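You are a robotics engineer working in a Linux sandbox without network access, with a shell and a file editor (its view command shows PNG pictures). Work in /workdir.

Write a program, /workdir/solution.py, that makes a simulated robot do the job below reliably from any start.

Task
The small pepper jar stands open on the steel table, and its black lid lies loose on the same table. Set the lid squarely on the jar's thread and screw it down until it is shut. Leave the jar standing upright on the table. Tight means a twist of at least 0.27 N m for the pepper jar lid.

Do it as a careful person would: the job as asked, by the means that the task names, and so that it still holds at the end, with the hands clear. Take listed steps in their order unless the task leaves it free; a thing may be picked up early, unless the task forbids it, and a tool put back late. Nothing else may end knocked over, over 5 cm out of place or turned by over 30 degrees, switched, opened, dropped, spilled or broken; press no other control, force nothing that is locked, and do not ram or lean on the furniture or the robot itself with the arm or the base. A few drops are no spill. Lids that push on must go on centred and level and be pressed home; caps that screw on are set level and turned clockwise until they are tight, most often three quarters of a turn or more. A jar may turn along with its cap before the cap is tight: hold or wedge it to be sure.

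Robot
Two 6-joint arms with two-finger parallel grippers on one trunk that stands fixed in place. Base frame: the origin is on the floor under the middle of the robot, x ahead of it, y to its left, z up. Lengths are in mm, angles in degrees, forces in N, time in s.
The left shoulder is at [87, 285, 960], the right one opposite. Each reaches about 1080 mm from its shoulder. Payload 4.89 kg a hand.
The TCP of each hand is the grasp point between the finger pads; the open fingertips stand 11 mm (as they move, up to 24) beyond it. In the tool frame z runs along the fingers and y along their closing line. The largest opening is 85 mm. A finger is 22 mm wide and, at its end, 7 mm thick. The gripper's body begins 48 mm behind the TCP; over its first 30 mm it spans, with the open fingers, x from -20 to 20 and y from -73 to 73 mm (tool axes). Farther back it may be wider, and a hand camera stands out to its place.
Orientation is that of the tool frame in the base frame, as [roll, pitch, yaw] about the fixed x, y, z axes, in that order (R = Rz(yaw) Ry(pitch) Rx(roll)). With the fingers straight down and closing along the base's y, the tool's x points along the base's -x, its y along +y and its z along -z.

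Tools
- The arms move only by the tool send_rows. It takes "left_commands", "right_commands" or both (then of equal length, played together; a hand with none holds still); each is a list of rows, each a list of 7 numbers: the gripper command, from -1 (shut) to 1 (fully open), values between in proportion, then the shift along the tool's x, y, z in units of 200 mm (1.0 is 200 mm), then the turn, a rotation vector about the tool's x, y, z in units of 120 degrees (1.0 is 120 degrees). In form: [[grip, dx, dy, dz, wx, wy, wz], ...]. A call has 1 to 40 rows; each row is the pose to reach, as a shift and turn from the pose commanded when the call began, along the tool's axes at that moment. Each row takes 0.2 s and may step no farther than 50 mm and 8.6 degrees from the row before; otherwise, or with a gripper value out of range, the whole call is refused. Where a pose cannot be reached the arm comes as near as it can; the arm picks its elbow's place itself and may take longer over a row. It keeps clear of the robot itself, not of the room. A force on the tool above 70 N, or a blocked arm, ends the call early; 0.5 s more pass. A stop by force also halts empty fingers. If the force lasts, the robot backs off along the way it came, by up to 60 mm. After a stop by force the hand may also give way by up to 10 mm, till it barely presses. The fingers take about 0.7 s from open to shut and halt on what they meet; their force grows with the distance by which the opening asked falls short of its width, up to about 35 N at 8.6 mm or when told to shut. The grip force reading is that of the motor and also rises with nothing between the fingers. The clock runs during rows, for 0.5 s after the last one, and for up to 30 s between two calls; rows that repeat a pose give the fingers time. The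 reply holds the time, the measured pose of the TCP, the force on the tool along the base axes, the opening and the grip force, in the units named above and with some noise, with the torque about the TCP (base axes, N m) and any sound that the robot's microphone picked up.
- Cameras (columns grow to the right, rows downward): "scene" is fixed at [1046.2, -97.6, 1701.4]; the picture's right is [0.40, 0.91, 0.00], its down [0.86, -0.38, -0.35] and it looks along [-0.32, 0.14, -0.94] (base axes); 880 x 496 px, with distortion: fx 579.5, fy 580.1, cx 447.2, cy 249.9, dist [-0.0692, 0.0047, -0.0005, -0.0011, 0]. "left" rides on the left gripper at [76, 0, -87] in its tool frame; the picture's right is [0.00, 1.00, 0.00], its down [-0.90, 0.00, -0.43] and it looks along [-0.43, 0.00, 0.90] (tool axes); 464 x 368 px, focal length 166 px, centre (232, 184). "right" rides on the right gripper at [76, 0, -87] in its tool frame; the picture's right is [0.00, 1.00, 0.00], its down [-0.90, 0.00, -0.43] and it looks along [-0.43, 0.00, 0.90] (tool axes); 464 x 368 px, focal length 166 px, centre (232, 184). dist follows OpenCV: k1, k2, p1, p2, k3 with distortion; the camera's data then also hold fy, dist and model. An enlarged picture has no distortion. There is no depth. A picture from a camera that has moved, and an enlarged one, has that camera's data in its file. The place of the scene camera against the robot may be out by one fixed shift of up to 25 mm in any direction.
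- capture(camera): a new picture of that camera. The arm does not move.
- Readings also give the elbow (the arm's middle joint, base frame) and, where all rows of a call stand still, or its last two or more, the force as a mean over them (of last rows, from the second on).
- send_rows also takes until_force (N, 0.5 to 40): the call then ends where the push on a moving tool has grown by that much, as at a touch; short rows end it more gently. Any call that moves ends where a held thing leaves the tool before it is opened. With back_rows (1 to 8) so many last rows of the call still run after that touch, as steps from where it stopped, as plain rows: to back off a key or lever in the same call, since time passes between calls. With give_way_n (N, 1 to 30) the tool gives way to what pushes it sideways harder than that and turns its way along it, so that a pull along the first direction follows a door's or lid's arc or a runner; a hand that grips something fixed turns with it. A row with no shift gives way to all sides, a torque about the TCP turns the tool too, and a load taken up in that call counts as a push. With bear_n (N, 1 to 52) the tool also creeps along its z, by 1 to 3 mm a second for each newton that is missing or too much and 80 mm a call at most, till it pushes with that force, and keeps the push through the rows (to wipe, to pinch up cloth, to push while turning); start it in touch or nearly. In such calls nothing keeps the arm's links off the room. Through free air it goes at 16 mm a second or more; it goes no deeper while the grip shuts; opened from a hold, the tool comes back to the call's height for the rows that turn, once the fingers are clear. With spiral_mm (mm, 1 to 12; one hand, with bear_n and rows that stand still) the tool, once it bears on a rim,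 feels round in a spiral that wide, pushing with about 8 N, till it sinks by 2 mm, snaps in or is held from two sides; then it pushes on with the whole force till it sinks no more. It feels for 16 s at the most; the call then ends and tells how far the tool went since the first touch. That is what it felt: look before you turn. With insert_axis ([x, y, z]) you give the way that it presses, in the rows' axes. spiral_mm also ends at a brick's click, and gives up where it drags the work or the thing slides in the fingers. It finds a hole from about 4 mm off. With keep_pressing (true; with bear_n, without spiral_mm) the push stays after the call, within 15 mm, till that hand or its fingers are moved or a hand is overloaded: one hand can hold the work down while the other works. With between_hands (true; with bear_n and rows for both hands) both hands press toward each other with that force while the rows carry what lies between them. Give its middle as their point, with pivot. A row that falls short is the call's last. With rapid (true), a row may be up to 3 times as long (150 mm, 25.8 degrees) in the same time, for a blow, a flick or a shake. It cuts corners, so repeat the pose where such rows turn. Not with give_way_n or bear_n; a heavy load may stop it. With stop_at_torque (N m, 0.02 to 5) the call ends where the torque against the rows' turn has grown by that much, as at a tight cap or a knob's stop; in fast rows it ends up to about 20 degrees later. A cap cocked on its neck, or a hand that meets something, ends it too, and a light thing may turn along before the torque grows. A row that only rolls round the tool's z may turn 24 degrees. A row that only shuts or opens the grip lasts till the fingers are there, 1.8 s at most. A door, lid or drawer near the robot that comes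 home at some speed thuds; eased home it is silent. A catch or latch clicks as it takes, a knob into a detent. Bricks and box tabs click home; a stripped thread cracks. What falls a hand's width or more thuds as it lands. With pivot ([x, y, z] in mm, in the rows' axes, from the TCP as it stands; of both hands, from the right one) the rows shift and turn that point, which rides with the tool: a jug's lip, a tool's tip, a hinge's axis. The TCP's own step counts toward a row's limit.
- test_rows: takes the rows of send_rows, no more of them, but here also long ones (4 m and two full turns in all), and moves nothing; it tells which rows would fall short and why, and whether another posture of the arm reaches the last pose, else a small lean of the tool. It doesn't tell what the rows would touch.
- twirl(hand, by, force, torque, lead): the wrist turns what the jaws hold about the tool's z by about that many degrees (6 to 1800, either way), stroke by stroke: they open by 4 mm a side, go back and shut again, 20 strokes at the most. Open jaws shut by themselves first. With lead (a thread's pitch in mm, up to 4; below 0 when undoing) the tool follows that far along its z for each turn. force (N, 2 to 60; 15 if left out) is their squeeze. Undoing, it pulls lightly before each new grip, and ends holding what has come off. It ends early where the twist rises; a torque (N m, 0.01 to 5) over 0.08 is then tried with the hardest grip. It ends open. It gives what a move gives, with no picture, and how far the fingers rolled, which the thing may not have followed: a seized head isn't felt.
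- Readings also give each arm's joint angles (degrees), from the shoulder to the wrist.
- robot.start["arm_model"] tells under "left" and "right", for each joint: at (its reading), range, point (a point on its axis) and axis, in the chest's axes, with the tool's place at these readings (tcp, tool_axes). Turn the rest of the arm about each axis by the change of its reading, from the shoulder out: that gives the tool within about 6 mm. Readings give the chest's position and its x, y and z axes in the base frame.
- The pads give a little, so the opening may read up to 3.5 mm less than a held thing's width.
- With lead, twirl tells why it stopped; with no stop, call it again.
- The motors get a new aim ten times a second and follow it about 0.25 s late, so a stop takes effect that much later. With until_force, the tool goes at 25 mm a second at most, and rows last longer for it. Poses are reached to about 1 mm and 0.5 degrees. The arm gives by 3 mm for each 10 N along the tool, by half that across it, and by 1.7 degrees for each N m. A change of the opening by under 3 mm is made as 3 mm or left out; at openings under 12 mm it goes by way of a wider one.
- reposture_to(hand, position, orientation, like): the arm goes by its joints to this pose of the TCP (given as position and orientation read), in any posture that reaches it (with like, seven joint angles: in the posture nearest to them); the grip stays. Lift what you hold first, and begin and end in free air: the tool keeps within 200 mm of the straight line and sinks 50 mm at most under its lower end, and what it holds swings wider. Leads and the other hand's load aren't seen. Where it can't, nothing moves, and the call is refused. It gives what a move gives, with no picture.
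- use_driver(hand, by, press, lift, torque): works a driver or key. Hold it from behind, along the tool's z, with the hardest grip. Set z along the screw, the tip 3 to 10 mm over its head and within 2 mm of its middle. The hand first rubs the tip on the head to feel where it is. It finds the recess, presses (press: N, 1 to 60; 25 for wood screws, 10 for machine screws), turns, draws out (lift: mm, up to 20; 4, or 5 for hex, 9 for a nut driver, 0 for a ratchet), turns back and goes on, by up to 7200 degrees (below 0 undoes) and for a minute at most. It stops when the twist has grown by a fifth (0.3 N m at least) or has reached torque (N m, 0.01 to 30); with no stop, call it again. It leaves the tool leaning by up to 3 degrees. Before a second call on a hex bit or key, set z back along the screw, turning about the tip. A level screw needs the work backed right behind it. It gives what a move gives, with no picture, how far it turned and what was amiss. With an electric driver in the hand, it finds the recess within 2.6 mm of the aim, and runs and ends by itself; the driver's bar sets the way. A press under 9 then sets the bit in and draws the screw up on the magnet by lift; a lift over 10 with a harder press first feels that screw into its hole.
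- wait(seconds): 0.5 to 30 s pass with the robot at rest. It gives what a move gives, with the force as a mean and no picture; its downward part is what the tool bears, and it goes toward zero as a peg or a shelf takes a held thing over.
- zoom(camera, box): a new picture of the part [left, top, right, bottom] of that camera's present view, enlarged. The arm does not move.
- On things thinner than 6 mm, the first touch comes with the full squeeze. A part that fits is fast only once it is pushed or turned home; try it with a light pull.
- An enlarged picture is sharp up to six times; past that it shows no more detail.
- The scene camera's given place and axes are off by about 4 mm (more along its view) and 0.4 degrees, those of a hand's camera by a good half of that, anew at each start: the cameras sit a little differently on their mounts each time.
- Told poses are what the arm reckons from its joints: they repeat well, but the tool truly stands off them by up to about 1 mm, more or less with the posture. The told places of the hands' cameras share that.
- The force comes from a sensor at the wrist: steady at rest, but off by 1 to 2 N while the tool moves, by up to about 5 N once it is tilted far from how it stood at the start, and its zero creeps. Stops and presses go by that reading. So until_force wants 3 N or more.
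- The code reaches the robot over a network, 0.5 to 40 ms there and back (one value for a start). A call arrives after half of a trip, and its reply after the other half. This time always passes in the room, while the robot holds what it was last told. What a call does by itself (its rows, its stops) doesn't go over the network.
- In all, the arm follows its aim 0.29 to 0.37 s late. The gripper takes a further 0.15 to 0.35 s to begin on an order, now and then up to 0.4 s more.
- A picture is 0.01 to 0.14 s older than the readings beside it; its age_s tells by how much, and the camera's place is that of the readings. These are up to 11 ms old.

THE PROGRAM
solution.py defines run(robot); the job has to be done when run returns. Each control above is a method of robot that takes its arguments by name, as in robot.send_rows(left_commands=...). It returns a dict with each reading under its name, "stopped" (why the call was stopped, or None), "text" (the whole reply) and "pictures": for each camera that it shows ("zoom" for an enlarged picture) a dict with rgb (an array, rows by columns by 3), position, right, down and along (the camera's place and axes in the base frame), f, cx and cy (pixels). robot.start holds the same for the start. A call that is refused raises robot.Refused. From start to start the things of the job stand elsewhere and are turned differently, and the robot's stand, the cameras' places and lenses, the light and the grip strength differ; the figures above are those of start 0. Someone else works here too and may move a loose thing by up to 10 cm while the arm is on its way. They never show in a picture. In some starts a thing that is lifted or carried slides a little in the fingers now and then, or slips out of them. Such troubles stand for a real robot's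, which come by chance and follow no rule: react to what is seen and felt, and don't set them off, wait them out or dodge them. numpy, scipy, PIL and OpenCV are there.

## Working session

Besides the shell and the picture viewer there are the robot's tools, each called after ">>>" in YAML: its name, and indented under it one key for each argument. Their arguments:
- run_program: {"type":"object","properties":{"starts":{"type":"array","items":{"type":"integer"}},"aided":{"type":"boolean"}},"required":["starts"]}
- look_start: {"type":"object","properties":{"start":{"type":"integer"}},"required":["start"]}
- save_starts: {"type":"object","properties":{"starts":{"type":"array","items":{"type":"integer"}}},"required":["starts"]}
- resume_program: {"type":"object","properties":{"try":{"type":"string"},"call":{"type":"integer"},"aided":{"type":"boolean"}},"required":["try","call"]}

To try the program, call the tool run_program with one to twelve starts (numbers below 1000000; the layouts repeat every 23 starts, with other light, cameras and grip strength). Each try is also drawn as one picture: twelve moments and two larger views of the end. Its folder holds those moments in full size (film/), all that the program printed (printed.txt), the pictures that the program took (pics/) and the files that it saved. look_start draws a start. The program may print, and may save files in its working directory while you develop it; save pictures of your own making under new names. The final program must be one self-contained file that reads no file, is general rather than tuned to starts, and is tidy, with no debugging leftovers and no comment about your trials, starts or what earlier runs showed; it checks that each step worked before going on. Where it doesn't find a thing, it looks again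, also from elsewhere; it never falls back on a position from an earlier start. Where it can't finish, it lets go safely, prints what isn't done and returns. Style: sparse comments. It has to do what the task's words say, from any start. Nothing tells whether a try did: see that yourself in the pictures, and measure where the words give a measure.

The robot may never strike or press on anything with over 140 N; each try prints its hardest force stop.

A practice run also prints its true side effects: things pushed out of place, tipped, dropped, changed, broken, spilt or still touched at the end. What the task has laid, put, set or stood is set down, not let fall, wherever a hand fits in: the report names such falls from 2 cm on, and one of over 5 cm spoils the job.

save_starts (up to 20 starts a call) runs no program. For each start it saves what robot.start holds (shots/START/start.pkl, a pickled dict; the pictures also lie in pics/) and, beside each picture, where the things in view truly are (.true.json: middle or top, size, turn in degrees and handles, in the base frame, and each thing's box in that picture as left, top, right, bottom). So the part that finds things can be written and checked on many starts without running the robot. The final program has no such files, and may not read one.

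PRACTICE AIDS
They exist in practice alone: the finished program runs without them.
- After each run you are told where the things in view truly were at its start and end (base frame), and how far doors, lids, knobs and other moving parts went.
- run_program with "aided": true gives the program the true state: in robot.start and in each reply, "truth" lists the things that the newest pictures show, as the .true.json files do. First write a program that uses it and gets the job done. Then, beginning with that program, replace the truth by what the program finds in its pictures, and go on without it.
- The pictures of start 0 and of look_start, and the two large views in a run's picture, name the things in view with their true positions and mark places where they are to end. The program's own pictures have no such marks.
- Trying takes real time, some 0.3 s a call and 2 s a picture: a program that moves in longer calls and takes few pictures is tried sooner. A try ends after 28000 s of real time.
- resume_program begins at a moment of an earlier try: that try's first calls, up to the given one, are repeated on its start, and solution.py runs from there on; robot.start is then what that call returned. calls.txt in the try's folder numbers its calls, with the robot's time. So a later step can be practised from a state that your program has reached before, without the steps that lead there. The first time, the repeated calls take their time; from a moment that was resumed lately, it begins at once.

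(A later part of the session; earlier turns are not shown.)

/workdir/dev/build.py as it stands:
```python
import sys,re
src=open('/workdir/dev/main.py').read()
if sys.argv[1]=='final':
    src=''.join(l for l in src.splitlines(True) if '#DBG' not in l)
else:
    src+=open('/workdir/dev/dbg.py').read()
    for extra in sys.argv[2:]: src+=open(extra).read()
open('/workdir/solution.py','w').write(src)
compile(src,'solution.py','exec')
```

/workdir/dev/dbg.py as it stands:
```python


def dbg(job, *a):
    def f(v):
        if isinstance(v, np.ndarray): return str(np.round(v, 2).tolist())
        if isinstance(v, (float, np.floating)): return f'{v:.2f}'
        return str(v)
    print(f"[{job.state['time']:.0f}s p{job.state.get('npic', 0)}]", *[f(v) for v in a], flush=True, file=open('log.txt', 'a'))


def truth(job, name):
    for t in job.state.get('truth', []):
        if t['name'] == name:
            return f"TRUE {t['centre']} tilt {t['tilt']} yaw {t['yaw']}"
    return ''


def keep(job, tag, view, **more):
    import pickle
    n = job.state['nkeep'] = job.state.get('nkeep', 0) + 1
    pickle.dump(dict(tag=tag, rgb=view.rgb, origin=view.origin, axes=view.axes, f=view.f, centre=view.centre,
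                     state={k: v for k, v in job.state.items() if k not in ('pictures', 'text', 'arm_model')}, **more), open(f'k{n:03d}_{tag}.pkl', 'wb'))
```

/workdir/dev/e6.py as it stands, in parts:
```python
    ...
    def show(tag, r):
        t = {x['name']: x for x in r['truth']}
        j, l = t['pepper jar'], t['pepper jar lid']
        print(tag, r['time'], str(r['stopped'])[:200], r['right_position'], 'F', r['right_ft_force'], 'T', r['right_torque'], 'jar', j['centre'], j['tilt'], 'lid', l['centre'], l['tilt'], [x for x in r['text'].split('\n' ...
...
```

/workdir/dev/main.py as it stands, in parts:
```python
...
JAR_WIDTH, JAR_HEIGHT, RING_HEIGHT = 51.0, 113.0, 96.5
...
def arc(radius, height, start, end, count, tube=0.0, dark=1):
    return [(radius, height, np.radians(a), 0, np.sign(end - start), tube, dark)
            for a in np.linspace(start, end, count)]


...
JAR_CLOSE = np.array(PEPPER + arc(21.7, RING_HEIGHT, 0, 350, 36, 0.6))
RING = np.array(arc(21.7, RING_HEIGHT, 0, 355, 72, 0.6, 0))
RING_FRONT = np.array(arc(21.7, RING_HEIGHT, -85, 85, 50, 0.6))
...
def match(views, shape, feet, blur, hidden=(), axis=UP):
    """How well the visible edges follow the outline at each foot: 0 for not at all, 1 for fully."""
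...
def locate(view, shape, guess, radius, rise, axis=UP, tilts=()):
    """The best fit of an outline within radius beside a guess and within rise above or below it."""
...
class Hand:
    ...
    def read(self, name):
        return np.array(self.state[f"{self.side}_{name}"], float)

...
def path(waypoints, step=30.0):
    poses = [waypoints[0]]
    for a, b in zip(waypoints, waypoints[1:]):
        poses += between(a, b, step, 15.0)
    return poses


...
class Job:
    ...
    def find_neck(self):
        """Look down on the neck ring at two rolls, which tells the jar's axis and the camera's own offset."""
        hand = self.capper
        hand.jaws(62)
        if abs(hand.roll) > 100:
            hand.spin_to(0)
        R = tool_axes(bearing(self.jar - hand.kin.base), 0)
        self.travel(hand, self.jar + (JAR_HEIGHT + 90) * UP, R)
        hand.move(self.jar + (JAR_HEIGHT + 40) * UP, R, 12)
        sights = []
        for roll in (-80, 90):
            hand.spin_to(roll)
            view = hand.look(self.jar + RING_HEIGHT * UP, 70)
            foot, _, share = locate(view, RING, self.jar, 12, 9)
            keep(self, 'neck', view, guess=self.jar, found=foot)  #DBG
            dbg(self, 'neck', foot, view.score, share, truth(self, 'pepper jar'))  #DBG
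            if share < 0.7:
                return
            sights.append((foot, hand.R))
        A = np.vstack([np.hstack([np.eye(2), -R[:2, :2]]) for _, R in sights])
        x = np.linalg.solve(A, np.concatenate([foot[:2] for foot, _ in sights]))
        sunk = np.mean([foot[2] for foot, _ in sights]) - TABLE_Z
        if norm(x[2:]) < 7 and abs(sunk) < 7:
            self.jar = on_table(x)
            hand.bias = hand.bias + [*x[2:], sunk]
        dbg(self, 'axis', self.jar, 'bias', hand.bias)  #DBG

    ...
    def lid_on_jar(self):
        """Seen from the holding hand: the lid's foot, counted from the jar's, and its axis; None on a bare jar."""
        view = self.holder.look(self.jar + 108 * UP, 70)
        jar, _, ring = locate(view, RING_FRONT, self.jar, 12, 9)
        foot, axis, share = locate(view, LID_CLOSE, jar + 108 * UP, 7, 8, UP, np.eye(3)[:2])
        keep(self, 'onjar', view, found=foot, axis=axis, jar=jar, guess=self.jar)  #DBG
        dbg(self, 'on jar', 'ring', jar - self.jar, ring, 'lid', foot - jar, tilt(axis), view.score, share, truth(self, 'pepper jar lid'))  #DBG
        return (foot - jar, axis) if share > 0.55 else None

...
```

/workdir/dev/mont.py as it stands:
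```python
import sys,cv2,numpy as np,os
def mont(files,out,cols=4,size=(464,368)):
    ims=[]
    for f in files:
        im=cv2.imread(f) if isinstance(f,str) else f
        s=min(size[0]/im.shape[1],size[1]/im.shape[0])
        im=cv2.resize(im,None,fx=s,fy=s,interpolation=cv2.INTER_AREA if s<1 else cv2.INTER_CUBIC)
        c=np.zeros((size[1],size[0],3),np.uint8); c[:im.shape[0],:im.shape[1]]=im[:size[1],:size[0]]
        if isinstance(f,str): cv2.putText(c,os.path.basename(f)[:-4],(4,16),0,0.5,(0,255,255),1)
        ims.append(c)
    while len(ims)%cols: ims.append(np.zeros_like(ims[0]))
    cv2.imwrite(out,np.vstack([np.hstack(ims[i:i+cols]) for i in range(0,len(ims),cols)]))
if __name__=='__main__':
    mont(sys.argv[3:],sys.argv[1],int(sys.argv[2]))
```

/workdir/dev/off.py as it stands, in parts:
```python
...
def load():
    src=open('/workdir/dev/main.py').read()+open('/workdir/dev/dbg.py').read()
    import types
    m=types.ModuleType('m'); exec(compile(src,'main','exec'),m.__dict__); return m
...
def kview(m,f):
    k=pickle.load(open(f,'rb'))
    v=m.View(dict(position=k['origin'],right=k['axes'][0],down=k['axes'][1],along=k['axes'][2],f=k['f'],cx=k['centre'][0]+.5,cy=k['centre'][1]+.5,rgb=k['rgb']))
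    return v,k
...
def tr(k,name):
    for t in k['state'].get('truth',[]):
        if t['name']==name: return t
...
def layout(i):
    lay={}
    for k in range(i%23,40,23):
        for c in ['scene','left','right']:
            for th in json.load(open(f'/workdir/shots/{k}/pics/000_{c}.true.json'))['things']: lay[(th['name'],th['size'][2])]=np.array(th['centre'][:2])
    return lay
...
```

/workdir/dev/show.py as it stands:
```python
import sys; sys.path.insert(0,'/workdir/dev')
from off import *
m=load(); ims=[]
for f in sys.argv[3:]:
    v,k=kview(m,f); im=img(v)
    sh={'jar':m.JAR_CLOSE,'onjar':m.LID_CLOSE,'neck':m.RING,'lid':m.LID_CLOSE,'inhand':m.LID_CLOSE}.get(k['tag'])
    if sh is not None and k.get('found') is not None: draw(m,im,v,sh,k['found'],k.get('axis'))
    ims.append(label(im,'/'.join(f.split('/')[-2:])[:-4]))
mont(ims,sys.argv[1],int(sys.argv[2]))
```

View /workdir/dev/a.png

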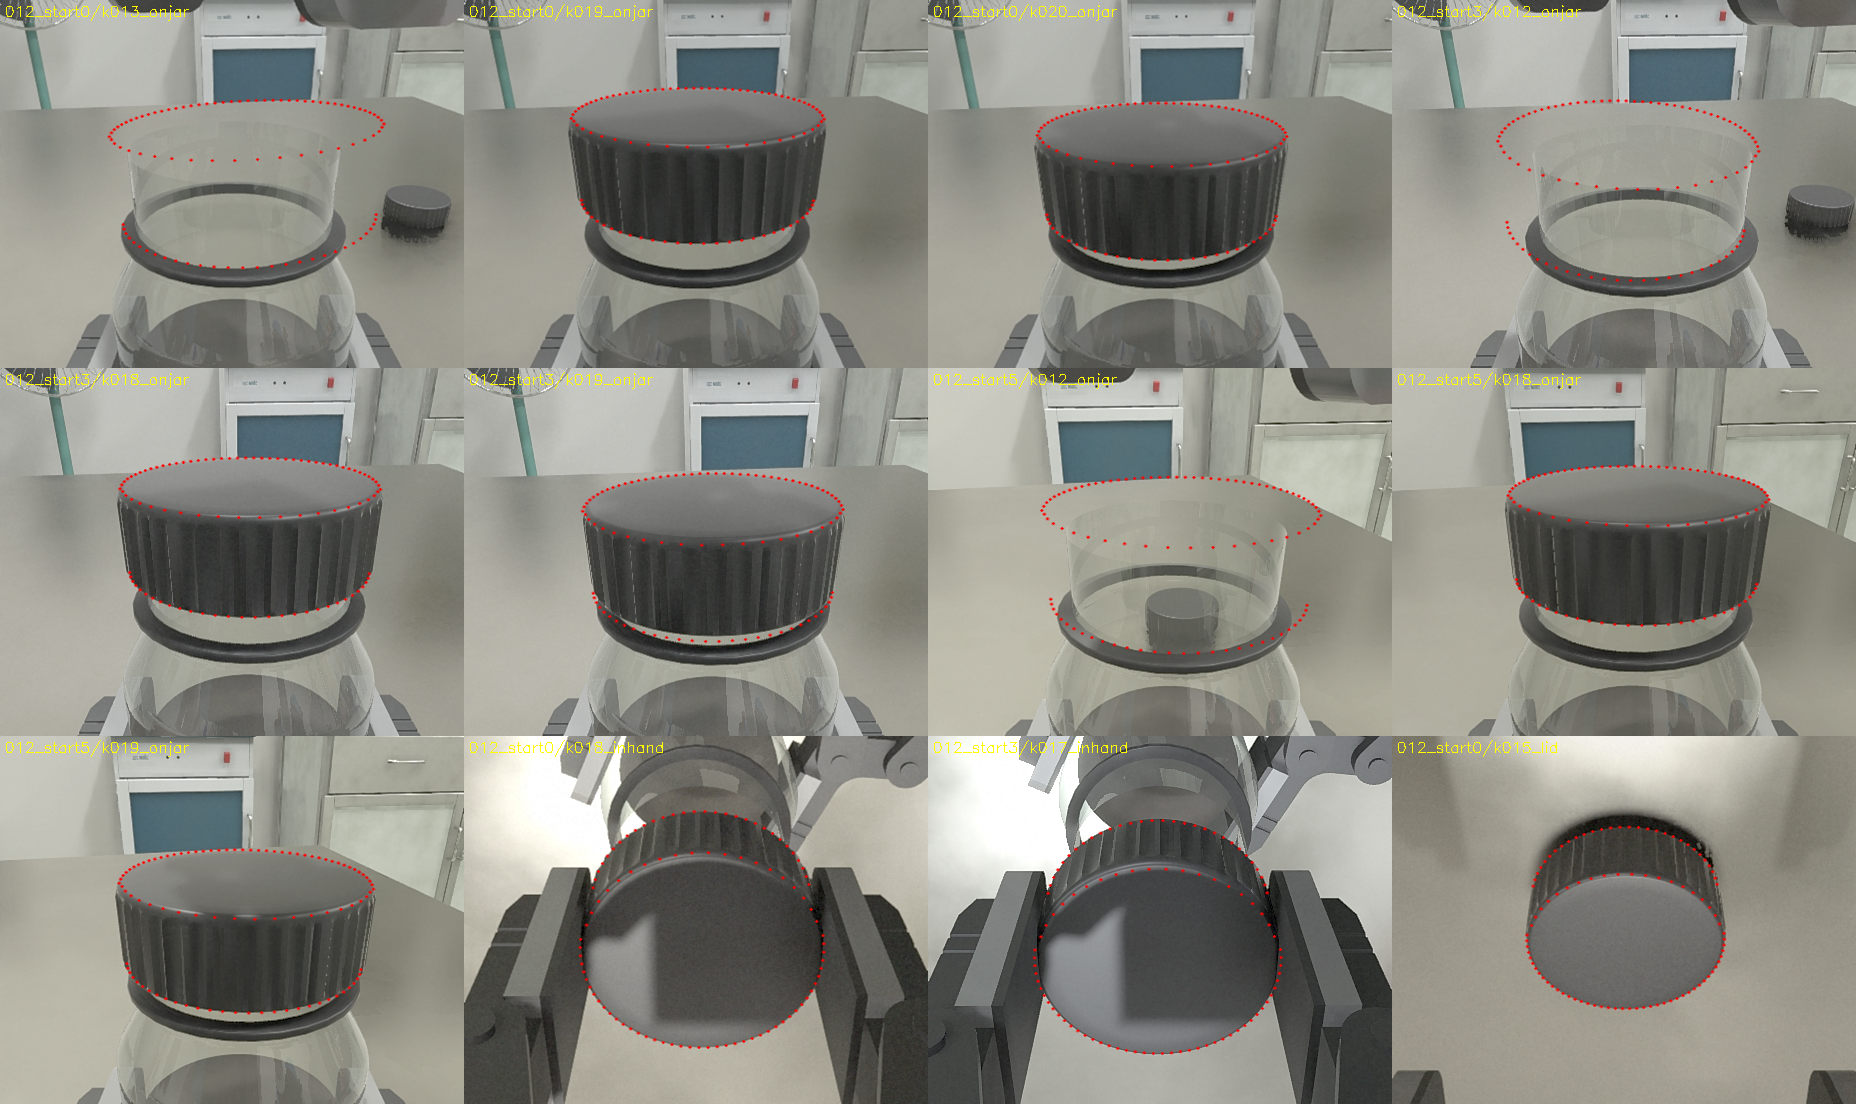

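```bash
cd /workdir && cat > /tmp/f.py <<'E'
import sys; sys.path.insert(0,'/workdir/dev')
from off import *
m=load(); np.set_printoptions(precision=1,suppress=True)
for d in sorted(glob.glob('runs/01[12]_start[0-68]')):
    line=f'{d[5:]} '
    for f in sorted(glob.glob(f'{d}/k*_neck.pkl')):
        v,k=kview(m,f); t=np.array(tr(k,'pepper jar')['centre']); t[2]=720
        foot,_,share=m.locate(v,m.RING,t,5,6)
        best=max((m.match([v],np.array(m.arc(r,h,0,355,72,0,0)),foot[None],1.5)[0],r,h) for r in np.arange(17,21,.1) for h in np.arange(110,116,.2))
        NECK=np.array(m.arc(21.7,96.5,0,355,72,0.6,0)+m.arc(19,113,0,350,36,0,0))
        f2,_,s2=m.locate(v,NECK,k['guess'],12,9)
        line+=f"| {foot-t} {share:.2f} rim {np.array(best)} -> {f2-t} {s2:.2f}"
    print(line)
E
python3 /tmp/f.py
```

```text
011_start4 | [0.4 1.  0.8] 0.92 rim [  0.7  19.5 112. ] -> [0.4 1.  0.7] 0.78| [-2.1 -1.   2. ] 0.90 rim [  0.7  19.2 112.2] -> [-2.1 -1.   1.8] 0.79
012_start0 | [-2.   1.5  1.6] 0.93 rim [  0.8  19.4 111.8] -> [-2.   1.4  1.7] 0.81| [ 0.8 -0.4  2.7] 0.88 rim [  0.7  19.2 112.2] -> [ 0.9 -0.5  2.4] 0.78
012_start1 | [-1.5  2.7  0.8] 0.92 rim [  0.7  19.6 111.8] -> [-1.4  2.5  1. ] 0.80| [ 1.4 -1.1  1.8] 0.93 rim [  0.5  19.2 112.4] -> [ 1.4 -1.1  1.8] 0.82
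012_start2 | [-0.5  1.9  1.2] 0.89 rim [  0.7  19.5 111.8] -> [-0.2  1.   2.2] 0.73| [ 0.  -1.9  2.3] 0.99 rim [  0.6  19.1 112.2] -> [ 0.1 -1.9  2. ] 0.84
012_start3 | [-0.2  1.6  3.5] 0.94 rim [  0.8  19.5 111.8] -> [-0.1  1.5  3.6] 0.74| [-0.8  0.3  4.5] 0.92 rim [  0.6  19.2 112.2] -> [-0.7  0.3  4.2] 0.78
012_start5 | [-0.7  4.2 -2.1] 0.90 rim [  0.7  19.5 112. ] -> [-0.6  3.7 -1.6] 0.68| [ 0.  -4.3 -1.6] 0.96 rim [  0.6  19.2 112. ] -> [ 0.1 -4.4 -1.9] 0.81
012_start6 | [ 1.1  0.9 -0.8] 0.93 rim [  0.8  19.5 112. ] -> [ 1.2  0.7 -0.5] 0.81| [-0.8 -1.1  0.6] 0.94 rim [  0.7  19.2 112.2] -> [-0.7 -1.2  0.3] 0.79
012_start8 | [-0.4  0.6  1.3] 0.90 rim [  0.8  19.5 112. ] -> [ 0.1 -0.3  2.6] 0.79| [-2.1  0.8  2.7] 0.94 rim [  0.6  19.2 112.2] -> [-2.1  0.7  2.4] 0.81
```

```bash
cd /workdir && python3 - <<'E'
s=open('dev/main.py').read()
def rep(a,b,n=1):
    global s
    assert s.count(a)==n,(a,s.count(a))
    s=s.replace(a,b)
rep("RING = np.array(arc(21.7, RING_HEIGHT, 0, 355, 72, 0.6, 0))","NECK = np.array(arc(21.7, RING_HEIGHT, 0, 355, 72, 0.6, 0) + arc(19.3, JAR_HEIGHT - 1, 0, 350, 36, 0, 0))")
rep("locate(view, RING, self.jar, 12, 9)","locate(view, NECK, self.jar, 12, 9)")
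rep("if share < 0.7:","if share < 0.55:")
rep("return (foot - jar, axis) if share > 0.55 else None","return (foot - jar, axis) if share > 0.65 else None")
open('dev/main.py','w').write(s)
s=open('dev/show.py').read()
s=s.replace("m.RING","m.NECK")
open('dev/show.py','w').write(s)
E
cat > dev/sum.sh <<'E'
#!/bin/bash
# one-line-ish summary per run folder
for d in $(ls -dv /workdir/runs/$1*); do
  echo "== $(basename $d) $(tail -1 $d/calls.txt | cut -d' ' -f1-3) $(cat $d/printed.txt | tail -2 | cut -c1-200) | plans $(grep -c '\] plan ' $d/log.txt) pinch $(grep -c '\] pinch' $d/log.txt) | $(grep '\] touch' $d/log.txt | cut -d' ' -f4-6 | tr '\n' ' ') | $(grep '\] screw' $d/log.txt | tail -1 | cut -d' ' -f4-5) | $(grep 'on jar' $d/log.txt | tail -1 | sed 's/.* lid \[/[/; s/TRUE.*//')"
  grep "SLIP\|STOP\|search\|SPIRAL" $d/log.txt | cut -c1-${2:-170}
done
E
chmod +x dev/sum.sh; python3 dev/build.py dbg
```

```text
(no output)
```

>>> run_program:
  starts: [7,9,10,11,12,13,14,15,16,17,18,19]
  aided: true

```text
start 7: the program ran to its end; ended at 161 s after 94 calls; force stops 0; side effects: none; picture: runs/013_start7/film.png
truly, at the start (base frame, mm): pepper jar middle [857.0, 141.0, 777.0], turned 174.0 degrees; rice wine bottle middle [832.0, 562.0, 870.0], turned 0.0 degrees; rice wine bottle middle [846.0, 735.0, 890.0], turned 0.0 degrees; pepper jar lid middle [950.0, -70.0, 728.0], turned 0.0 degrees
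truly, at the end (base frame, mm): pepper jar middle [791.0, 83.0, 777.0], turned -169.0 degrees; pepper jar lid middle [791.0, 83.0, 829.0], turned 95.0 degrees

start 9: the program ran to its end; ended at 161 s after 100 calls; force stops 0; side effects: none; picture: runs/013_start9/film.png
truly, at the start (base frame, mm): pepper jar middle [826.0, 140.0, 777.0], turned 7.0 degrees; rice wine bottle middle [664.0, 396.0, 870.0], turned 0.0 degrees; rice wine bottle middle [678.0, 568.0, 890.0], turned 0.0 degrees
truly, at the end (base frame, mm): pepper jar middle [769.0, 96.0, 777.0], turned -19.0 degrees; pepper jar lid middle [769.0, 96.0, 829.0], turned 94.0 degrees; rice wine bottle middle [664.0, 396.0, 870.0], turned 0.0 degrees

start 10: the program ran to its end; ended at 159 s after 83 calls; force stops 0; side effects: none; picture: runs/013_start10/film.png
truly, at the start (base frame, mm): pepper jar middle [989.0, 66.0, 777.0], turned 130.0 degrees; rice wine bottle middle [930.0, 346.0, 870.0], turned 0.0 degrees
truly, at the end (base frame, mm): pepper jar middle [806.0, 41.0, 777.0], turned 121.0 degrees; pepper jar lid middle [806.0, 41.0, 829.0], turned 100.0 degrees; rice wine bottle middle [930.0, 346.0, 870.0], turned 0.0 degrees

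start 11: the program ran to its end; ended at 161 s after 97 calls; force stops 0; side effects: none; picture: runs/013_start11/film.png
truly, at the start (base frame, mm): pepper jar middle [866.0, 117.0, 777.0], turned 46.0 degrees; rice wine bottle middle [782.0, 592.0, 870.0], turned 0.0 degrees
truly, at the end (base frame, mm): pepper jar middle [771.0, 99.0, 777.0], turned 62.0 degrees; pepper jar lid middle [771.0, 99.0, 829.0], turned 99.0 degrees

start 12: the program ran to its end; ended at 159 s after 99 calls; force stops 0; side effects: none; picture: runs/013_start12/film.png
truly, at the start (base frame, mm): pepper jar middle [824.0, -16.0, 777.0], turned 96.0 degrees; rice wine bottle middle [911.0, 446.0, 870.0], turned 0.0 degrees; rice wine bottle middle [925.0, 618.0, 890.0], turned 0.0 degrees
truly, at the end (base frame, mm): pepper jar middle [736.0, -23.0, 777.0], turned 112.0 degrees; pepper jar lid middle [736.0, -23.0, 829.0], turned 95.0 degrees

start 13: the program ran to its end; ended at 166 s after 96 calls; force stops 0; side effects: none; picture: runs/013_start13/film.png
truly, at the start (base frame, mm): pepper jar middle [795.0, 407.0, 777.0], turned 166.0 degrees; rice wine bottle middle [832.0, 533.0, 870.0], turned 0.0 degrees; rice wine bottle middle [846.0, 706.0, 890.0], turned 0.0 degrees
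truly, at the end (base frame, mm): pepper jar middle [748.0, 120.0, 777.0], turned 113.0 degrees; pepper jar lid middle [748.0, 120.0, 829.0], turned 96.0 degrees; rice wine bottle middle [832.0, 533.0, 870.0], turned 0.0 degrees

start 14: the program ran to its end; ended at 158 s after 97 calls; force stops 0; side effects: none; picture: runs/013_start14/film.png
truly, at the start (base frame, mm): pepper jar middle [781.0, 78.0, 777.0], turned 115.0 degrees; rice wine bottle middle [880.0, 446.0, 870.0], turned 0.0 degrees; rice wine bottle middle [894.0, 618.0, 890.0], turned 0.0 degrees
truly, at the end (base frame, mm): pepper jar middle [783.0, 79.0, 777.0], turned 131.0 degrees; pepper jar lid middle [783.0, 79.0, 829.0], turned 96.0 degrees; rice wine bottle middle [880.0, 446.0, 870.0], turned 0.0 degrees

start 15: the program ran to its end; ended at 161 s after 95 calls; force stops 0; side effects: none; picture: runs/013_start15/film.png
truly, at the start (base frame, mm): pepper jar middle [890.0, 87.0, 777.0], turned -155.0 degrees; rice wine bottle middle [832.0, 377.0, 870.0], turned 0.0 degrees; rice wine bottle middle [846.0, 549.0, 890.0], turned 0.0 degrees; pepper jar lid middle [950.0, -20.0, 728.0], turned 0.0 degrees
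truly, at the end (base frame, mm): pepper jar middle [788.0, 78.0, 777.0], turned -161.0 degrees; pepper jar lid middle [788.0, 78.0, 829.0], turned 98.0 degrees; rice wine bottle middle [832.0, 377.0, 870.0], turned 0.0 degrees

start 16: the program ran to its end; ended at 168 s after 98 calls; force stops 0; side effects: none; picture: runs/013_start16/film.png
truly, at the start (base frame, mm): pepper jar middle [831.0, 327.0, 777.0], turned -98.0 degrees; rice wine bottle middle [782.0, 485.0, 870.0], turned 0.0 degrees; pepper jar lid middle [900.0, -70.0, 728.0], turned 0.0 degrees; rice wine bottle middle [796.0, 657.0, 890.0], turned 0.0 degrees
truly, at the end (base frame, mm): pepper jar middle [689.0, 198.0, 777.0], turned -142.0 degrees; pepper jar lid middle [689.0, 198.0, 829.0], turned 95.0 degrees; rice wine bottle middle [782.0, 485.0, 870.0], turned 0.0 degrees

start 17: the program ran to its end; ended at 155 s after 95 calls; force stops 0; side effects: none; picture: runs/013_start17/film.png
truly, at the start (base frame, mm): pepper jar middle [709.0, 202.0, 777.0], turned 107.0 degrees; rice wine bottle middle [782.0, 631.0, 870.0], turned 0.0 degrees
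truly, at the end (base frame, mm): pepper jar middle [688.0, 200.0, 777.0], turned 126.0 degrees; pepper jar lid middle [688.0, 200.0, 829.0], turned 97.0 degrees; rice wine bottle middle [782.0, 631.0, 870.0], turned 0.0 degrees

start 18: the program ran to its end; ended at 140 s after 83 calls; force stops 0; side effects: none; picture: runs/013_start18/film.png
truly, at the start (base frame, mm): pepper jar middle [920.0, 358.0, 777.0], turned 167.0 degrees; rice wine bottle middle [782.0, 452.0, 870.0], turned 0.0 degrees; rice wine bottle middle [796.0, 624.0, 890.0], turned 0.0 degrees; pepper jar lid middle [900.0, -120.0, 728.0], turned 0.0 degrees
truly, at the end (base frame, mm): pepper jar middle [731.0, 162.0, 777.0], turned 116.0 degrees; pepper jar lid middle [731.0, 162.0, 829.0], turned 96.0 degrees; rice wine bottle middle [782.0, 452.0, 870.0], turned 0.0 degrees

start 19: the program ran to its end; ended at 159 s after 94 calls; force stops 0; side effects: none; picture: runs/013_start19/film.png
truly, at the start (base frame, mm): pepper jar middle [995.0, 22.0, 777.0], turned 103.0 degrees; rice wine bottle middle [785.0, 346.0, 870.0], turned 0.0 degrees; rice wine bottle middle [799.0, 518.0, 890.0], turned 0.0 degrees
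truly, at the end (base frame, mm): pepper jar middle [848.0, -21.0, 777.0], turned 92.0 degrees; pepper jar lid middle [848.0, -21.0, 829.0], turned 91.0 degrees; rice wine bottle middle [785.0, 346.0, 870.0], turned 0.0 degrees
```

```bash
cd /workdir; dev/sum.sh 013
```

```text
== 013_start7 94 161.2 s  | plans 1 pinch 2 | [0.21, -0.0, 104.08]  | 265.00 0.49 | [-1.0, -0.08, 101.63] 0.59 0.76 0.90 
== 013_start9 100 160.7 s  | plans 1 pinch 2 | [0.13, 0.12, 104.01]  | 264.80 0.46 | [-0.41, -0.1, 101.47] 0.11 0.71 0.83 
== 013_start10 83 158.7 s  | plans 1 pinch 1 | [-0.37, 0.26, 112.26]  | 261.30 0.44 | [-0.17, -0.12, 101.29] 0.39 0.74 0.88 
[115s p19] SPIRAL [0.83, -3.14, 104.26] None TRUE [807.0, 39.0, 833.0] tilt 1 yaw 1.0
== 013_start11 97 161.3 s  | plans 1 pinch 2 | [0.27, 0.04, 103.69]  | 261.50 0.43 | [-0.45, -0.04, 101.41] 0.38 0.77 0.85 
== 013_start12 99 159.2 s  | plans 1 pinch 2 | [-0.0, 0.33, 104.42]  | 265.00 0.50 | [-0.32, 0.03, 101.4] 0.59 0.76 0.91 
== 013_start13 96 166.4 s  | plans 1 pinch 2 | [0.0, -0.39, 104.06]  | 264.90 0.50 | [-1.19, 0.19, 101.76] 0.72 0.73 0.87 
== 013_start14 97 158.2 s  | plans 1 pinch 2 | [0.34, 0.03, 103.71]  | 264.90 0.43 | [-0.35, -0.02, 101.41] 0.19 0.74 0.83 
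== 013_start15 95 160.5 s  | plans 1 pinch 2 | [-0.17, -0.05, 104.3]  | 261.40 0.43 | [-0.44, 0.01, 101.64] 0.51 0.76 0.82 
== 013_start16 98 168.3 s  | plans 1 pinch 2 | [-0.27, 0.35, 103.84]  | 265.20 0.49 | [-0.05, -0.25, 101.29] 0.56 0.76 0.83 
== 013_start17 95 154.5 s  | plans 1 pinch 2 | [0.23, -0.22, 104.27]  | 265.10 0.49 | [-0.42, -0.07, 101.42] 0.37 0.76 0.86 
== 013_start18 83 140.3 s  | plans 1 pinch 1 | [0.05, 0.11, 103.94]  | 265.10 0.49 | [-0.62, -0.05, 101.51] 0.46 0.75 0.84 
== 013_start19 94 159.4 s  | plans 1 pinch 2 | [0.12, 0.04, 103.92]  | 261.50 0.44 | [-0.37, -0.06, 101.53] 0.85 0.74 0.86 
```

```bash
cd /workdir && cp dev/main.py dev/main_v2.py
grep -v "screw\|see jar\|bottle" runs/013_start10/log.txt | cut -c1-190;  python3 dev/show.py dev/a.png 3 runs/013_start10/k*neck* runs/013_start10/k*inhand*
```

```text
[9s p8] survey jar [990.0, 70.0, 720.0] 0.63 TRUE [989.0, 66.0, 777.0] tilt 0 yaw 130.0
[9s p8] survey lid [900.0, -120.0, 720.0] 0.86 next 0.61 
[9s p8] edges [(-625, 0.9), (391, 0.56)]
[9s p8] plan left [([990.0, 70.0], 4), ([900.0, 55.0], -1), ([810.0, 40.0], -7)]
[38s p12] grip jar 51.3 21.8 [-0.7, -4.9, -3.8] TRUE [989.0, 67.0, 777.0] tilt 0 yaw 131.0
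[45s p12] carried [804.3, 40.2, 781.7] 51.3 TRUE [806.0, 40.0, 783.0] tilt 0 yaw 119.0
[47s p12] down [804.9, 40.1, 776.1] TRUE [806.0, 40.0, 777.0] tilt 0 yaw 119.0
[52s p13] grip jar 51.3 22.0 [-0.7, -4.9, -3.5] TRUE [807.0, 41.0, 777.0] tilt 0 yaw 120.0
[62s p14] neck [806.56, 39.34, 723.98] 0.76 0.91 TRUE [807.0, 41.0, 777.0] tilt 0 yaw 120.0
[65s p15] neck [806.56, 43.81, 724.17] 0.70 0.84 TRUE [807.0, 41.0, 777.0] tilt 0 yaw 120.0
[65s p15] axis [806.76, 41.58, 720.0] bias [-2.14, -0.69, 4.07]
[65s p16] on jar ring [3.87, 0.06, -0.3] 1.00 lid [4.44, -2.24, 97.32] 3.69 0.43 0.52 TRUE [900.0, -120.0, 728.0] tilt 0 yaw 0.0
[71s p17] see lid [899.57, -119.7, 719.28] 0.90 0.87 TRUE [900.0, -120.0, 728.0] tilt 0 yaw 0.0
[74s p18] see lid [898.05, -120.33, 721.5] 0.79 0.80 TRUE [900.0, -120.0, 728.0] tilt 0 yaw 0.0
[80s p18] pinch 19.65 0 [898.3, -120.3, 742.5] 43.5 22.0 TRUE [900.0, -120.0, 728.0] tilt 0 yaw 0.0
[86s p18] route right 2 16.47 [806.76, 41.58, 870.5]
[91s p19] in hand [-1.96, -0.14, 23.14] [0.02, 0.0, -1.0] 0.74 0.93 world [808.6, 41.72, 847.37] TRUE [808.0, 42.0, 856.0] tilt 0 yaw 0.0
[95s p19] above [-0.47, 0.36, 117.96] TRUE [806.0, 42.0, 846.0] tilt 0 yaw 0.0 TRUE [807.0, 41.0, 777.0] tilt 0 yaw 120.0
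[97s p19] touch [-0.37, 0.26, 112.26] TRUE [806.0, 42.0, 841.0] tilt 0 yaw 0.0
[115s p19] SPIRAL [0.83, -3.14, 104.26] None TRUE [807.0, 39.0, 833.0] tilt 1 yaw 1.0
[119s p20] on jar ring [4.55, -0.23, -0.4] 1.00 lid [-0.03, -0.03, 104.13] 0.51 0.78 0.87 TRUE [807.0, 41.0, 832.0] tilt 1 yaw 1.0
[154s p21] on jar ring [4.25, -0.08, -0.51] 1.00 lid [-0.17, -0.12, 101.29] 0.39 0.74 0.88 TRUE [807.0, 41.0, 829.0] tilt 0 yaw 100.0
```

View /workdir/dev/a.png

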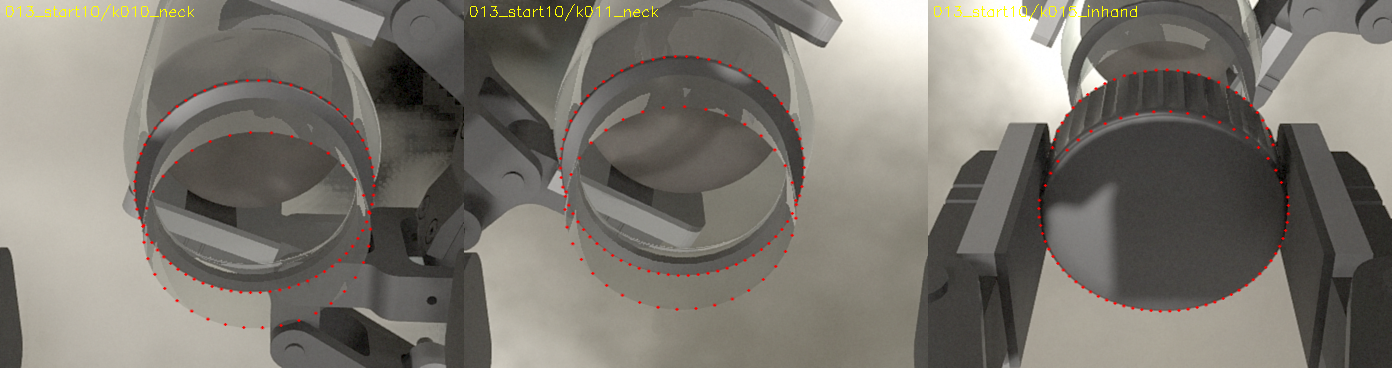

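>>> run_program:
  starts: [112,113,114,1000,1001,1002,20001,20002,20003,500004,500005,500006]

```text
start 112: the program ran to its end; ended at 185 s after 101 calls; force stops 0; side effects: none; picture: runs/014_start112/film.png
truly, at the start (base frame, mm): pepper jar middle [830.0, 118.0, 777.0], turned -29.0 degrees; rice wine bottle middle [795.0, 396.0, 870.0], turned 0.0 degrees; rice wine bottle middle [809.0, 568.0, 890.0], turned 0.0 degrees
truly, at the end (base frame, mm): pepper jar middle [792.0, 82.0, 777.0], turned -18.0 degrees; pepper jar lid middle [792.0, 82.0, 829.0], turned 95.0 degrees; rice wine bottle middle [795.0, 396.0, 870.0], turned 0.0 degrees

start 113: the program ran to its end; ended at 165 s after 94 calls; force stops 0; side effects: none; picture: runs/014_start113/film.png
truly, at the start (base frame, mm): pepper jar middle [991.0, 140.0, 777.0], turned -90.0 degrees; rice wine bottle middle [946.0, 446.0, 870.0], turned 0.0 degrees; rice wine bottle middle [959.0, 618.0, 890.0], turned 0.0 degrees
truly, at the end (base frame, mm): pepper jar middle [789.0, 77.0, 777.0], turned -81.0 degrees; pepper jar lid middle [789.0, 77.0, 829.0], turned 96.0 degrees; rice wine bottle middle [946.0, 446.0, 870.0], turned 0.0 degrees

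start 114: the program ran to its end; ended at 164 s after 96 calls; force stops 0; side effects: none; picture: runs/014_start114/film.png
truly, at the start (base frame, mm): pepper jar middle [905.0, -103.0, 777.0], turned -21.0 degrees
truly, at the end (base frame, mm): pepper jar middle [850.0, -21.0, 777.0], turned 1.0 degrees; pepper jar lid middle [850.0, -21.0, 829.0], turned 96.0 degrees; rice wine bottle middle [985.0, 346.0, 870.0], turned 0.0 degrees

start 1000: the program ran to its end; ended at 160 s after 96 calls; force stops 0; side effects: none; picture: runs/014_start1000/film.png
truly, at the start (base frame, mm): pepper jar middle [866.0, 117.0, 777.0], turned 46.0 degrees; rice wine bottle middle [782.0, 592.0, 870.0], turned 0.0 degrees; rice wine bottle middle [796.0, 764.0, 890.0], turned 0.0 degrees
truly, at the end (base frame, mm): pepper jar middle [771.0, 101.0, 777.0], turned 64.0 degrees; pepper jar lid middle [771.0, 101.0, 829.0], turned 97.0 degrees

start 1001: the program ran to its end; ended at 158 s after 97 calls; force stops 0; side effects: none; picture: runs/014_start1001/film.png
truly, at the start (base frame, mm): pepper jar middle [824.0, -16.0, 777.0], turned 96.0 degrees
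truly, at the end (base frame, mm): pepper jar middle [728.0, -19.0, 777.0], turned 115.0 degrees; pepper jar lid middle [728.0, -19.0, 829.0], turned 94.0 degrees

start 1002: the program ran to its end; ended at 166 s after 95 calls; force stops 0; side effects: none; picture: runs/014_start1002/film.png
truly, at the start (base frame, mm): pepper jar middle [795.0, 407.0, 777.0], turned 166.0 degrees; rice wine bottle middle [832.0, 533.0, 870.0], turned 0.0 degrees; rice wine bottle middle [846.0, 706.0, 890.0], turned 0.0 degrees
truly, at the end (base frame, mm): pepper jar middle [756.0, 121.0, 777.0], turned 124.0 degrees; pepper jar lid middle [756.0, 121.0, 829.0], turned 95.0 degrees; rice wine bottle middle [832.0, 533.0, 870.0], turned 0.0 degrees

start 20001: the program ran to its end; ended at 166 s after 97 calls; force stops 0; side effects: none; picture: runs/014_start20001/film.png
truly, at the start (base frame, mm): pepper jar middle [781.0, 78.0, 777.0], turned 115.0 degrees; rice wine bottle middle [880.0, 446.0, 870.0], turned 0.0 degrees
truly, at the end (base frame, mm): pepper jar middle [788.0, 76.0, 777.0], turned 136.0 degrees; pepper jar lid middle [788.0, 76.0, 829.0], turned 95.0 degrees; rice wine bottle middle [880.0, 446.0, 870.0], turned 0.0 degrees

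start 20002: the program ran to its end; ended at 169 s after 100 calls; force stops 0; side effects: none; picture: runs/014_start20002/film.png
truly, at the start (base frame, mm): pepper jar middle [890.0, 87.0, 777.0], turned -155.0 degrees; rice wine bottle middle [832.0, 377.0, 870.0], turned 0.0 degrees; rice wine bottle middle [846.0, 549.0, 890.0], turned 0.0 degrees
truly, at the end (base frame, mm): pepper jar middle [787.0, 81.0, 777.0], turned -154.0 degrees; pepper jar lid middle [787.0, 81.0, 829.0], turned 99.0 degrees; rice wine bottle middle [832.0, 377.0, 870.0], turned 0.0 degrees

start 20003: the program ran to its end; ended at 165 s after 99 calls; force stops 0; side effects: none; picture: runs/014_start20003/film.png
truly, at the start (base frame, mm): pepper jar middle [831.0, 327.0, 777.0], turned -98.0 degrees; rice wine bottle middle [782.0, 485.0, 870.0], turned 0.0 degrees; rice wine bottle middle [796.0, 657.0, 890.0], turned 0.0 degrees
truly, at the end (base frame, mm): pepper jar middle [696.0, 200.0, 777.0], turned -134.0 degrees; pepper jar lid middle [696.0, 200.0, 829.0], turned 87.0 degrees; rice wine bottle middle [782.0, 485.0, 870.0], turned 0.0 degrees

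start 500004: the program ran to its end; ended at 164 s after 98 calls; force stops 0; side effects: none; picture: runs/014_start500004/film.png
truly, at the start (base frame, mm): pepper jar middle [857.0, 141.0, 777.0], turned 174.0 degrees; rice wine bottle middle [832.0, 562.0, 870.0], turned 0.0 degrees
truly, at the end (base frame, mm): pepper jar middle [791.0, 78.0, 777.0], turned -171.0 degrees; pepper jar lid middle [791.0, 78.0, 829.0], turned 96.0 degrees

start 500005: the program ran to its end; ended at 169 s after 99 calls; force stops 0; side effects: none; picture: runs/014_start500005/film.png
truly, at the start (base frame, mm): pepper jar middle [740.0, 285.0, 777.0], turned 47.0 degrees; rice wine bottle middle [832.0, 461.0, 870.0], turned 0.0 degrees; rice wine bottle middle [846.0, 634.0, 890.0], turned 0.0 degrees
truly, at the end (base frame, mm): pepper jar middle [733.0, 159.0, 777.0], turned 56.0 degrees; pepper jar lid middle [733.0, 159.0, 829.0], turned 96.0 degrees; rice wine bottle middle [832.0, 461.0, 870.0], turned 0.0 degrees

start 500006: the program ran to its end; ended at 150 s after 91 calls; force stops 0; side effects: none; picture: runs/014_start500006/film.png
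truly, at the start (base frame, mm): pepper jar middle [826.0, 140.0, 777.0], turned 7.0 degrees; rice wine bottle middle [664.0, 396.0, 870.0], turned 0.0 degrees; rice wine bottle middle [678.0, 568.0, 890.0], turned 0.0 degrees
truly, at the end (base frame, mm): pepper jar middle [772.0, 100.0, 777.0], turned -14.0 degrees; pepper jar lid middle [772.0, 100.0, 829.0], turned 97.0 degrees; rice wine bottle middle [664.0, 396.0, 870.0], turned 0.0 degrees
```

```bash
cd /workdir; dev/sum.sh 014
```

```text
== 014_start112 101 184.7 s  | plans 1 pinch 2 | [0.41, 0.33, 112.61]  | 265.20 0.50 | [-0.62, -0.06, 101.51] 0.32 0.73 0.85 
[140s p21] SPIRAL [-0.79, 0.13, 104.31] None 
== 014_start113 94 165.4 s  | plans 1 pinch 2 | [-0.22, -0.15, 103.98]  | 265.00 0.49 | [-0.45, 0.04, 101.64] 0.57 0.77 0.83 
== 014_start114 96 163.6 s  | plans 1 pinch 2 | [-0.28, 0.38, 104.28]  | 264.90 0.49 | [-0.16, -0.08, 101.48] 0.88 0.75 0.94 
== 014_start1000 96 160.0 s  | plans 1 pinch 2 | [0.4, -0.01, 104.26]  | 265.10 0.49 | [-0.67, -0.07, 101.57] 0.13 0.76 0.90 
== 014_start1001 97 158.4 s  | plans 1 pinch 2 | [-0.32, 0.02, 104.14]  | 265.20 0.49 | [-0.34, -0.02, 101.46] 0.68 0.76 0.90 
== 014_start1002 95 166.3 s  | plans 1 pinch 2 | [0.29, 0.15, 104.17]  | 264.90 0.47 | [-0.67, -0.04, 101.49] 0.60 0.72 0.89 
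== 014_start20001 97 165.9 s  | plans 1 pinch 2 | [-0.47, 0.3, 112.45]  | 264.80 0.48 | [-0.52, -0.02, 101.49] 0.40 0.72 0.86 
[124s p21] SPIRAL [0.43, -0.1, 103.65] stopped in row 4 (right hand): it sank and bears again, or is held from two sides; the commanded pose is now the measured one 
== 014_start20002 100 169.1 s  | plans 1 pinch 2 | [0.04, 0.03, 104.29]  | 261.20 0.43 | [-0.34, -0.02, 101.52] 0.46 0.73 0.74 
== 014_start20003 99 165.3 s  | plans 1 pinch 2 | [-0.12, -0.13, 103.88]  | 269.00 0.48 | [-0.52, -0.09, 101.42] 0.53 0.78 0.85 
== 014_start500004 98 163.8 s  | plans 1 pinch 2 | [-0.11, -0.29, 103.77]  | 265.10 0.49 | [-0.57, -0.02, 101.59] 0.12 0.74 0.88 
== 014_start500005 99 168.9 s  | plans 1 pinch 2 | [0.28, 0.37, 103.41]  | 265.00 0.48 | [-0.25, -0.1, 101.35] 0.59 0.72 0.81 
== 014_start500006 91 150.4 s  | plans 1 pinch 2 | [0.28, 0.23, 109.34]  | 261.40 0.43 | [-1.11, 0.03, 101.77] 0.59 0.72 0.88 
[112s p21] SPIRAL [-0.92, 0.23, 100.74] stopped in row 4 (right hand): it sank and bears again, or is held from two sides; the commanded pose is now the measured one 
```

```bash
cd /workdir
cat > /tmp/g.py <<'E'
import sys,re; sys.path.insert(0,'/workdir/dev')
from off import *
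for d in sorted(glob.glob('runs/'+sys.argv[1]+'*')):
    st=int(d.split('start')[1]); lay=layout(st)
    t=open(d+'/log.txt').read()
    j=eval(re.search(r'survey jar (\[.*?\])',t).group(1)); l=eval(re.search(r'survey lid (\[.*?\])',t).group(1))
    sj=[eval(x) for x in re.findall(r'see jar (\[.*?\])',t)]; sl=[eval(x) for x in re.findall(r'see lid (\[.*?\])',t)]
    L=lay.get(('pepper jar lid',15.0))
    ih=re.findall(r'in hand (\[.*?\]) (\[.*?\])',t)
    print(st, 'jar',(j[:2]-lay[('pepper jar',113.0)]).round(), 'lid',l[:2],None if L is None else (l[:2]-L).round(), np.round(np.array(sl[0][:2])-l[:2]), 'force',re.search(r'grip jar \S+ (\S+)',t).group(1), ih)
E
python3 /tmp/g.py 01[34]
```

```text
10 jar [1. 4.] lid [900.0, -120.0] [0. 0.] [-0.  0.] force 21.8 [('[-1.96, -0.14, 23.14]', '[0.02, 0.0, -1.0]')]
11 jar [-1. -2.] lid [900.0, -20.0] None [-0. -1.] force 35.6 [('[-1.4, 0.18, 24.31]', '[0.02, -0.0, -1.0]')]
12 jar [-4.  1.] lid [900.0, -20.0] None [-3. -0.] force 36.9 [('[-0.69, -0.05, 23.58]', '[0.02, -0.0, -1.0]')]
13 jar [ 0. -2.] lid [950.0, -70.0] None [ 0. -1.] force 21.6 [('[-0.52, 0.38, 23.54]', '[0.01, 0.0, -1.0]')]
14 jar [4. 2.] lid [950.0, -20.0] None [1. 0.] force 38.4 [('[-1.1, 0.08, 24.79]', '[0.02, -0.0, -1.0]')]
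15 jar [0. 3.] lid [945.0, -20.0] [-5.  0.] [ 3. -0.] force 24.4 [('[-1.5, 0.04, 23.3]', '[0.02, 0.0, -1.0]')]
16 jar [-1.  3.] lid [900.0, -70.0] [0. 0.] [-0.  0.] force 43.1 [('[-0.29, 0.07, 24.76]', '[0.01, 0.0, -1.0]')]
17 jar [1. 3.] lid [895.0, -15.0] None [ 2. -6.] force 25.8 [('[-0.07, 0.14, 23.13]', '[0.01, -0.0, -1.0]')]
18 jar [ 0. -3.] lid [900.0, -125.0] [ 0. -5.] [-2.  4.] force 36.3 [('[-0.61, 0.14, 23.86]', '[0.01, 0.0, -1.0]')]
19 jar [0. 3.] lid [1000.0, -120.0] None [-0. -0.] force 24.5 [('[-0.24, -0.15, 23.78]', '[0.01, 0.0, -1.0]')]
7 jar [-2.  4.] lid [945.0, -65.0] [-5.  5.] [ 5. -5.] force 28.1 [('[-0.29, 0.14, 23.92]', '[0.02, -0.0, -1.0]')]
9 jar [-1.  0.] lid [900.0, -70.0] [0. 0.] [-1.  0.] force 21.6 [('[-0.62, 0.1, 22.59]', '[0.02, -0.0, -1.0]')]
1000 jar [-6. -2.] lid [890.0, -25.0] None [8. 4.] force 23.8 [('[-0.18, 0.48, 23.94]', '[0.0, 0.0, -1.0]')]
1001 jar [ 1. -4.] lid [905.0, -20.0] None [-5. -0.] force 26.8 [('[0.12, 0.07, 19.36]', '[0.03, 0.0, -1.0]')]
1002 jar [ 0. -2.] lid [950.0, -70.0] None [1. 0.] force 36.9 [('[-0.79, -0.15, 23.63]', '[0.01, -0.0, -1.0]')]
112 jar [ 0. -3.] lid [945.0, -70.0] [-5.  0.] [ 2. -1.] force 32.0 [('[-0.92, -0.23, 23.69]', '[0.01, 0.0, -1.0]')]
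113 jar [-1.  0.] lid [945.0, -20.0] None [6. 0.] force 24.0 [('[-0.33, 0.01, 24.72]', '[0.02, -0.0, -1.0]')]
114 jar [ 5. -2.] lid [1000.0, -110.0] None [ -1. -11.] force 29.7 [('[-0.07, 0.05, 23.62]', '[0.01, -0.0, -1.0]')]
20001 jar [ 4. -3.] lid [950.0, -20.0] None [-1. -0.] force 31.6 [('[-0.55, 0.02, 23.95]', '[0.02, 0.0, -1.0]')]
20002 jar [ 0. -2.] lid [950.0, -20.0] [0. 0.] [-3. -0.] force 42.8 [('[-0.4, -0.03, 23.61]', '[0.01, -0.0, -1.0]')]
20003 jar [-1.  3.] lid [900.0, -70.0] [0. 0.] [0. 0.] force 23.2 [('[-1.05, -0.28, 31.72]', '[0.02, -0.0, -1.0]')]
500004 jar [ 3. -1.] lid [950.0, -70.0] [0. 0.] [1. 1.] force 21.8 [('[-1.33, -0.02, 24.03]', '[0.03, -0.0, -1.0]')]
500005 jar [5. 0.] lid [950.0, -70.0] [0. 0.] [ 1. -0.] force 24.5 [('[-0.7, 0.16, 25.09]', '[0.02, 0.0, -1.0]')]
500006 jar [-1.  0.] lid [900.0, -70.0] [0. 0.] [-0.  1.] force 38.3 [('[-0.09, -0.01, 15.56]', '[-0.03, 0.0, -1.0]')]
```

```bash
cd /workdir && for s in 1001 20003 500006 112; do grep "pinch\|put lid\|in hand\|axis\|above\|touch" runs/014_start$s/log.txt | cut -c1-140; echo; done; python3 dev/show.py dev/a.png 4 runs/014_start{1001,20003,500006,112}/k*inhand*
```

```text
[63s p15] axis [728.38, -18.61, 720.0] bias [3.61, 1.57, 2.57]
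[81s p18] pinch 25.33 10 [897.1, -21.1, 745.4] 43.2 26.5 
[87s p18] put lid [868.4, -60.8, 745.2] 43.2 
[102s p20] pinch 23.97 0 [871.2, -59.1, 743.4] 43.2 26.8 
[109s p21] in hand [0.12, 0.07, 19.36] [0.03, 0.0, -1.0] 0.73 0.90 world [727.91, -19.03, 850.94] 
[115s p21] above [-0.12, 0.72, 118.44]  
[118s p21] touch [-0.32, 0.02, 104.14] 

[65s p15] axis [697.29, 199.75, 720.0] bias [0.27, 2.02, -1.45]
[79s p18] pinch 22.63 10 [897.9, -71.7, 745.5] 43.2 23.6 
[85s p18] put lid [888.0, -100.1, 745.4] 43.2 
[101s p20] pinch 21.16 0 [889.6, -99.4, 743.4] 43.2 24.1 
[114s p21] in hand [-1.05, -0.28, 31.72] [0.02, -0.0, -1.0] 0.77 0.87 world [697.91, 199.7, 839.08] 
[119s p21] above [0.48, -0.23, 118.58]  
[122s p21] touch [-0.12, -0.13, 103.88] 

[58s p15] axis [772.3, 100.5, 720.0] bias [3.14, 0.19, -0.71]
[72s p18] pinch 22.63 10 [897.7, -70.7, 745.4] 43.2 38.6 
[78s p18] put lid [868.0, -61.0, 745.5] 43.2 
[93s p20] pinch 23.92 0 [869.4, -60.4, 743.7] 43.2 38.5 
[104s p21] in hand [-0.09, -0.01, 15.56] [-0.03, 0.0, -1.0] 0.78 0.84 world [772.35, 99.84, 855.14] 
[105s p21] above [0.28, 0.33, 117.94]  
[108s p21] touch [0.28, 0.23, 109.34] 

[69s p15] axis [791.93, 82.38, 720.0] bias [0.9, 0.12, -1.57]
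[84s p18] pinch 21.58 17 [945.4, -71.9, 745.9] 43.7 32.2 
[90s p18] put lid [886.3, -101.7, 746.2] 43.7 
[106s p20] pinch 21.06 0 [889.9, -99.7, 743.6] 43.7 32.6 
[118s p21] in hand [-0.92, -0.23, 23.69] [0.01, 0.0, -1.0] 0.71 0.88 world [792.73, 82.84, 847.31] 
[120s p21] above [0.01, 0.33, 117.51]  
[122s p21] touch [0.41, 0.33, 112.61] 
```

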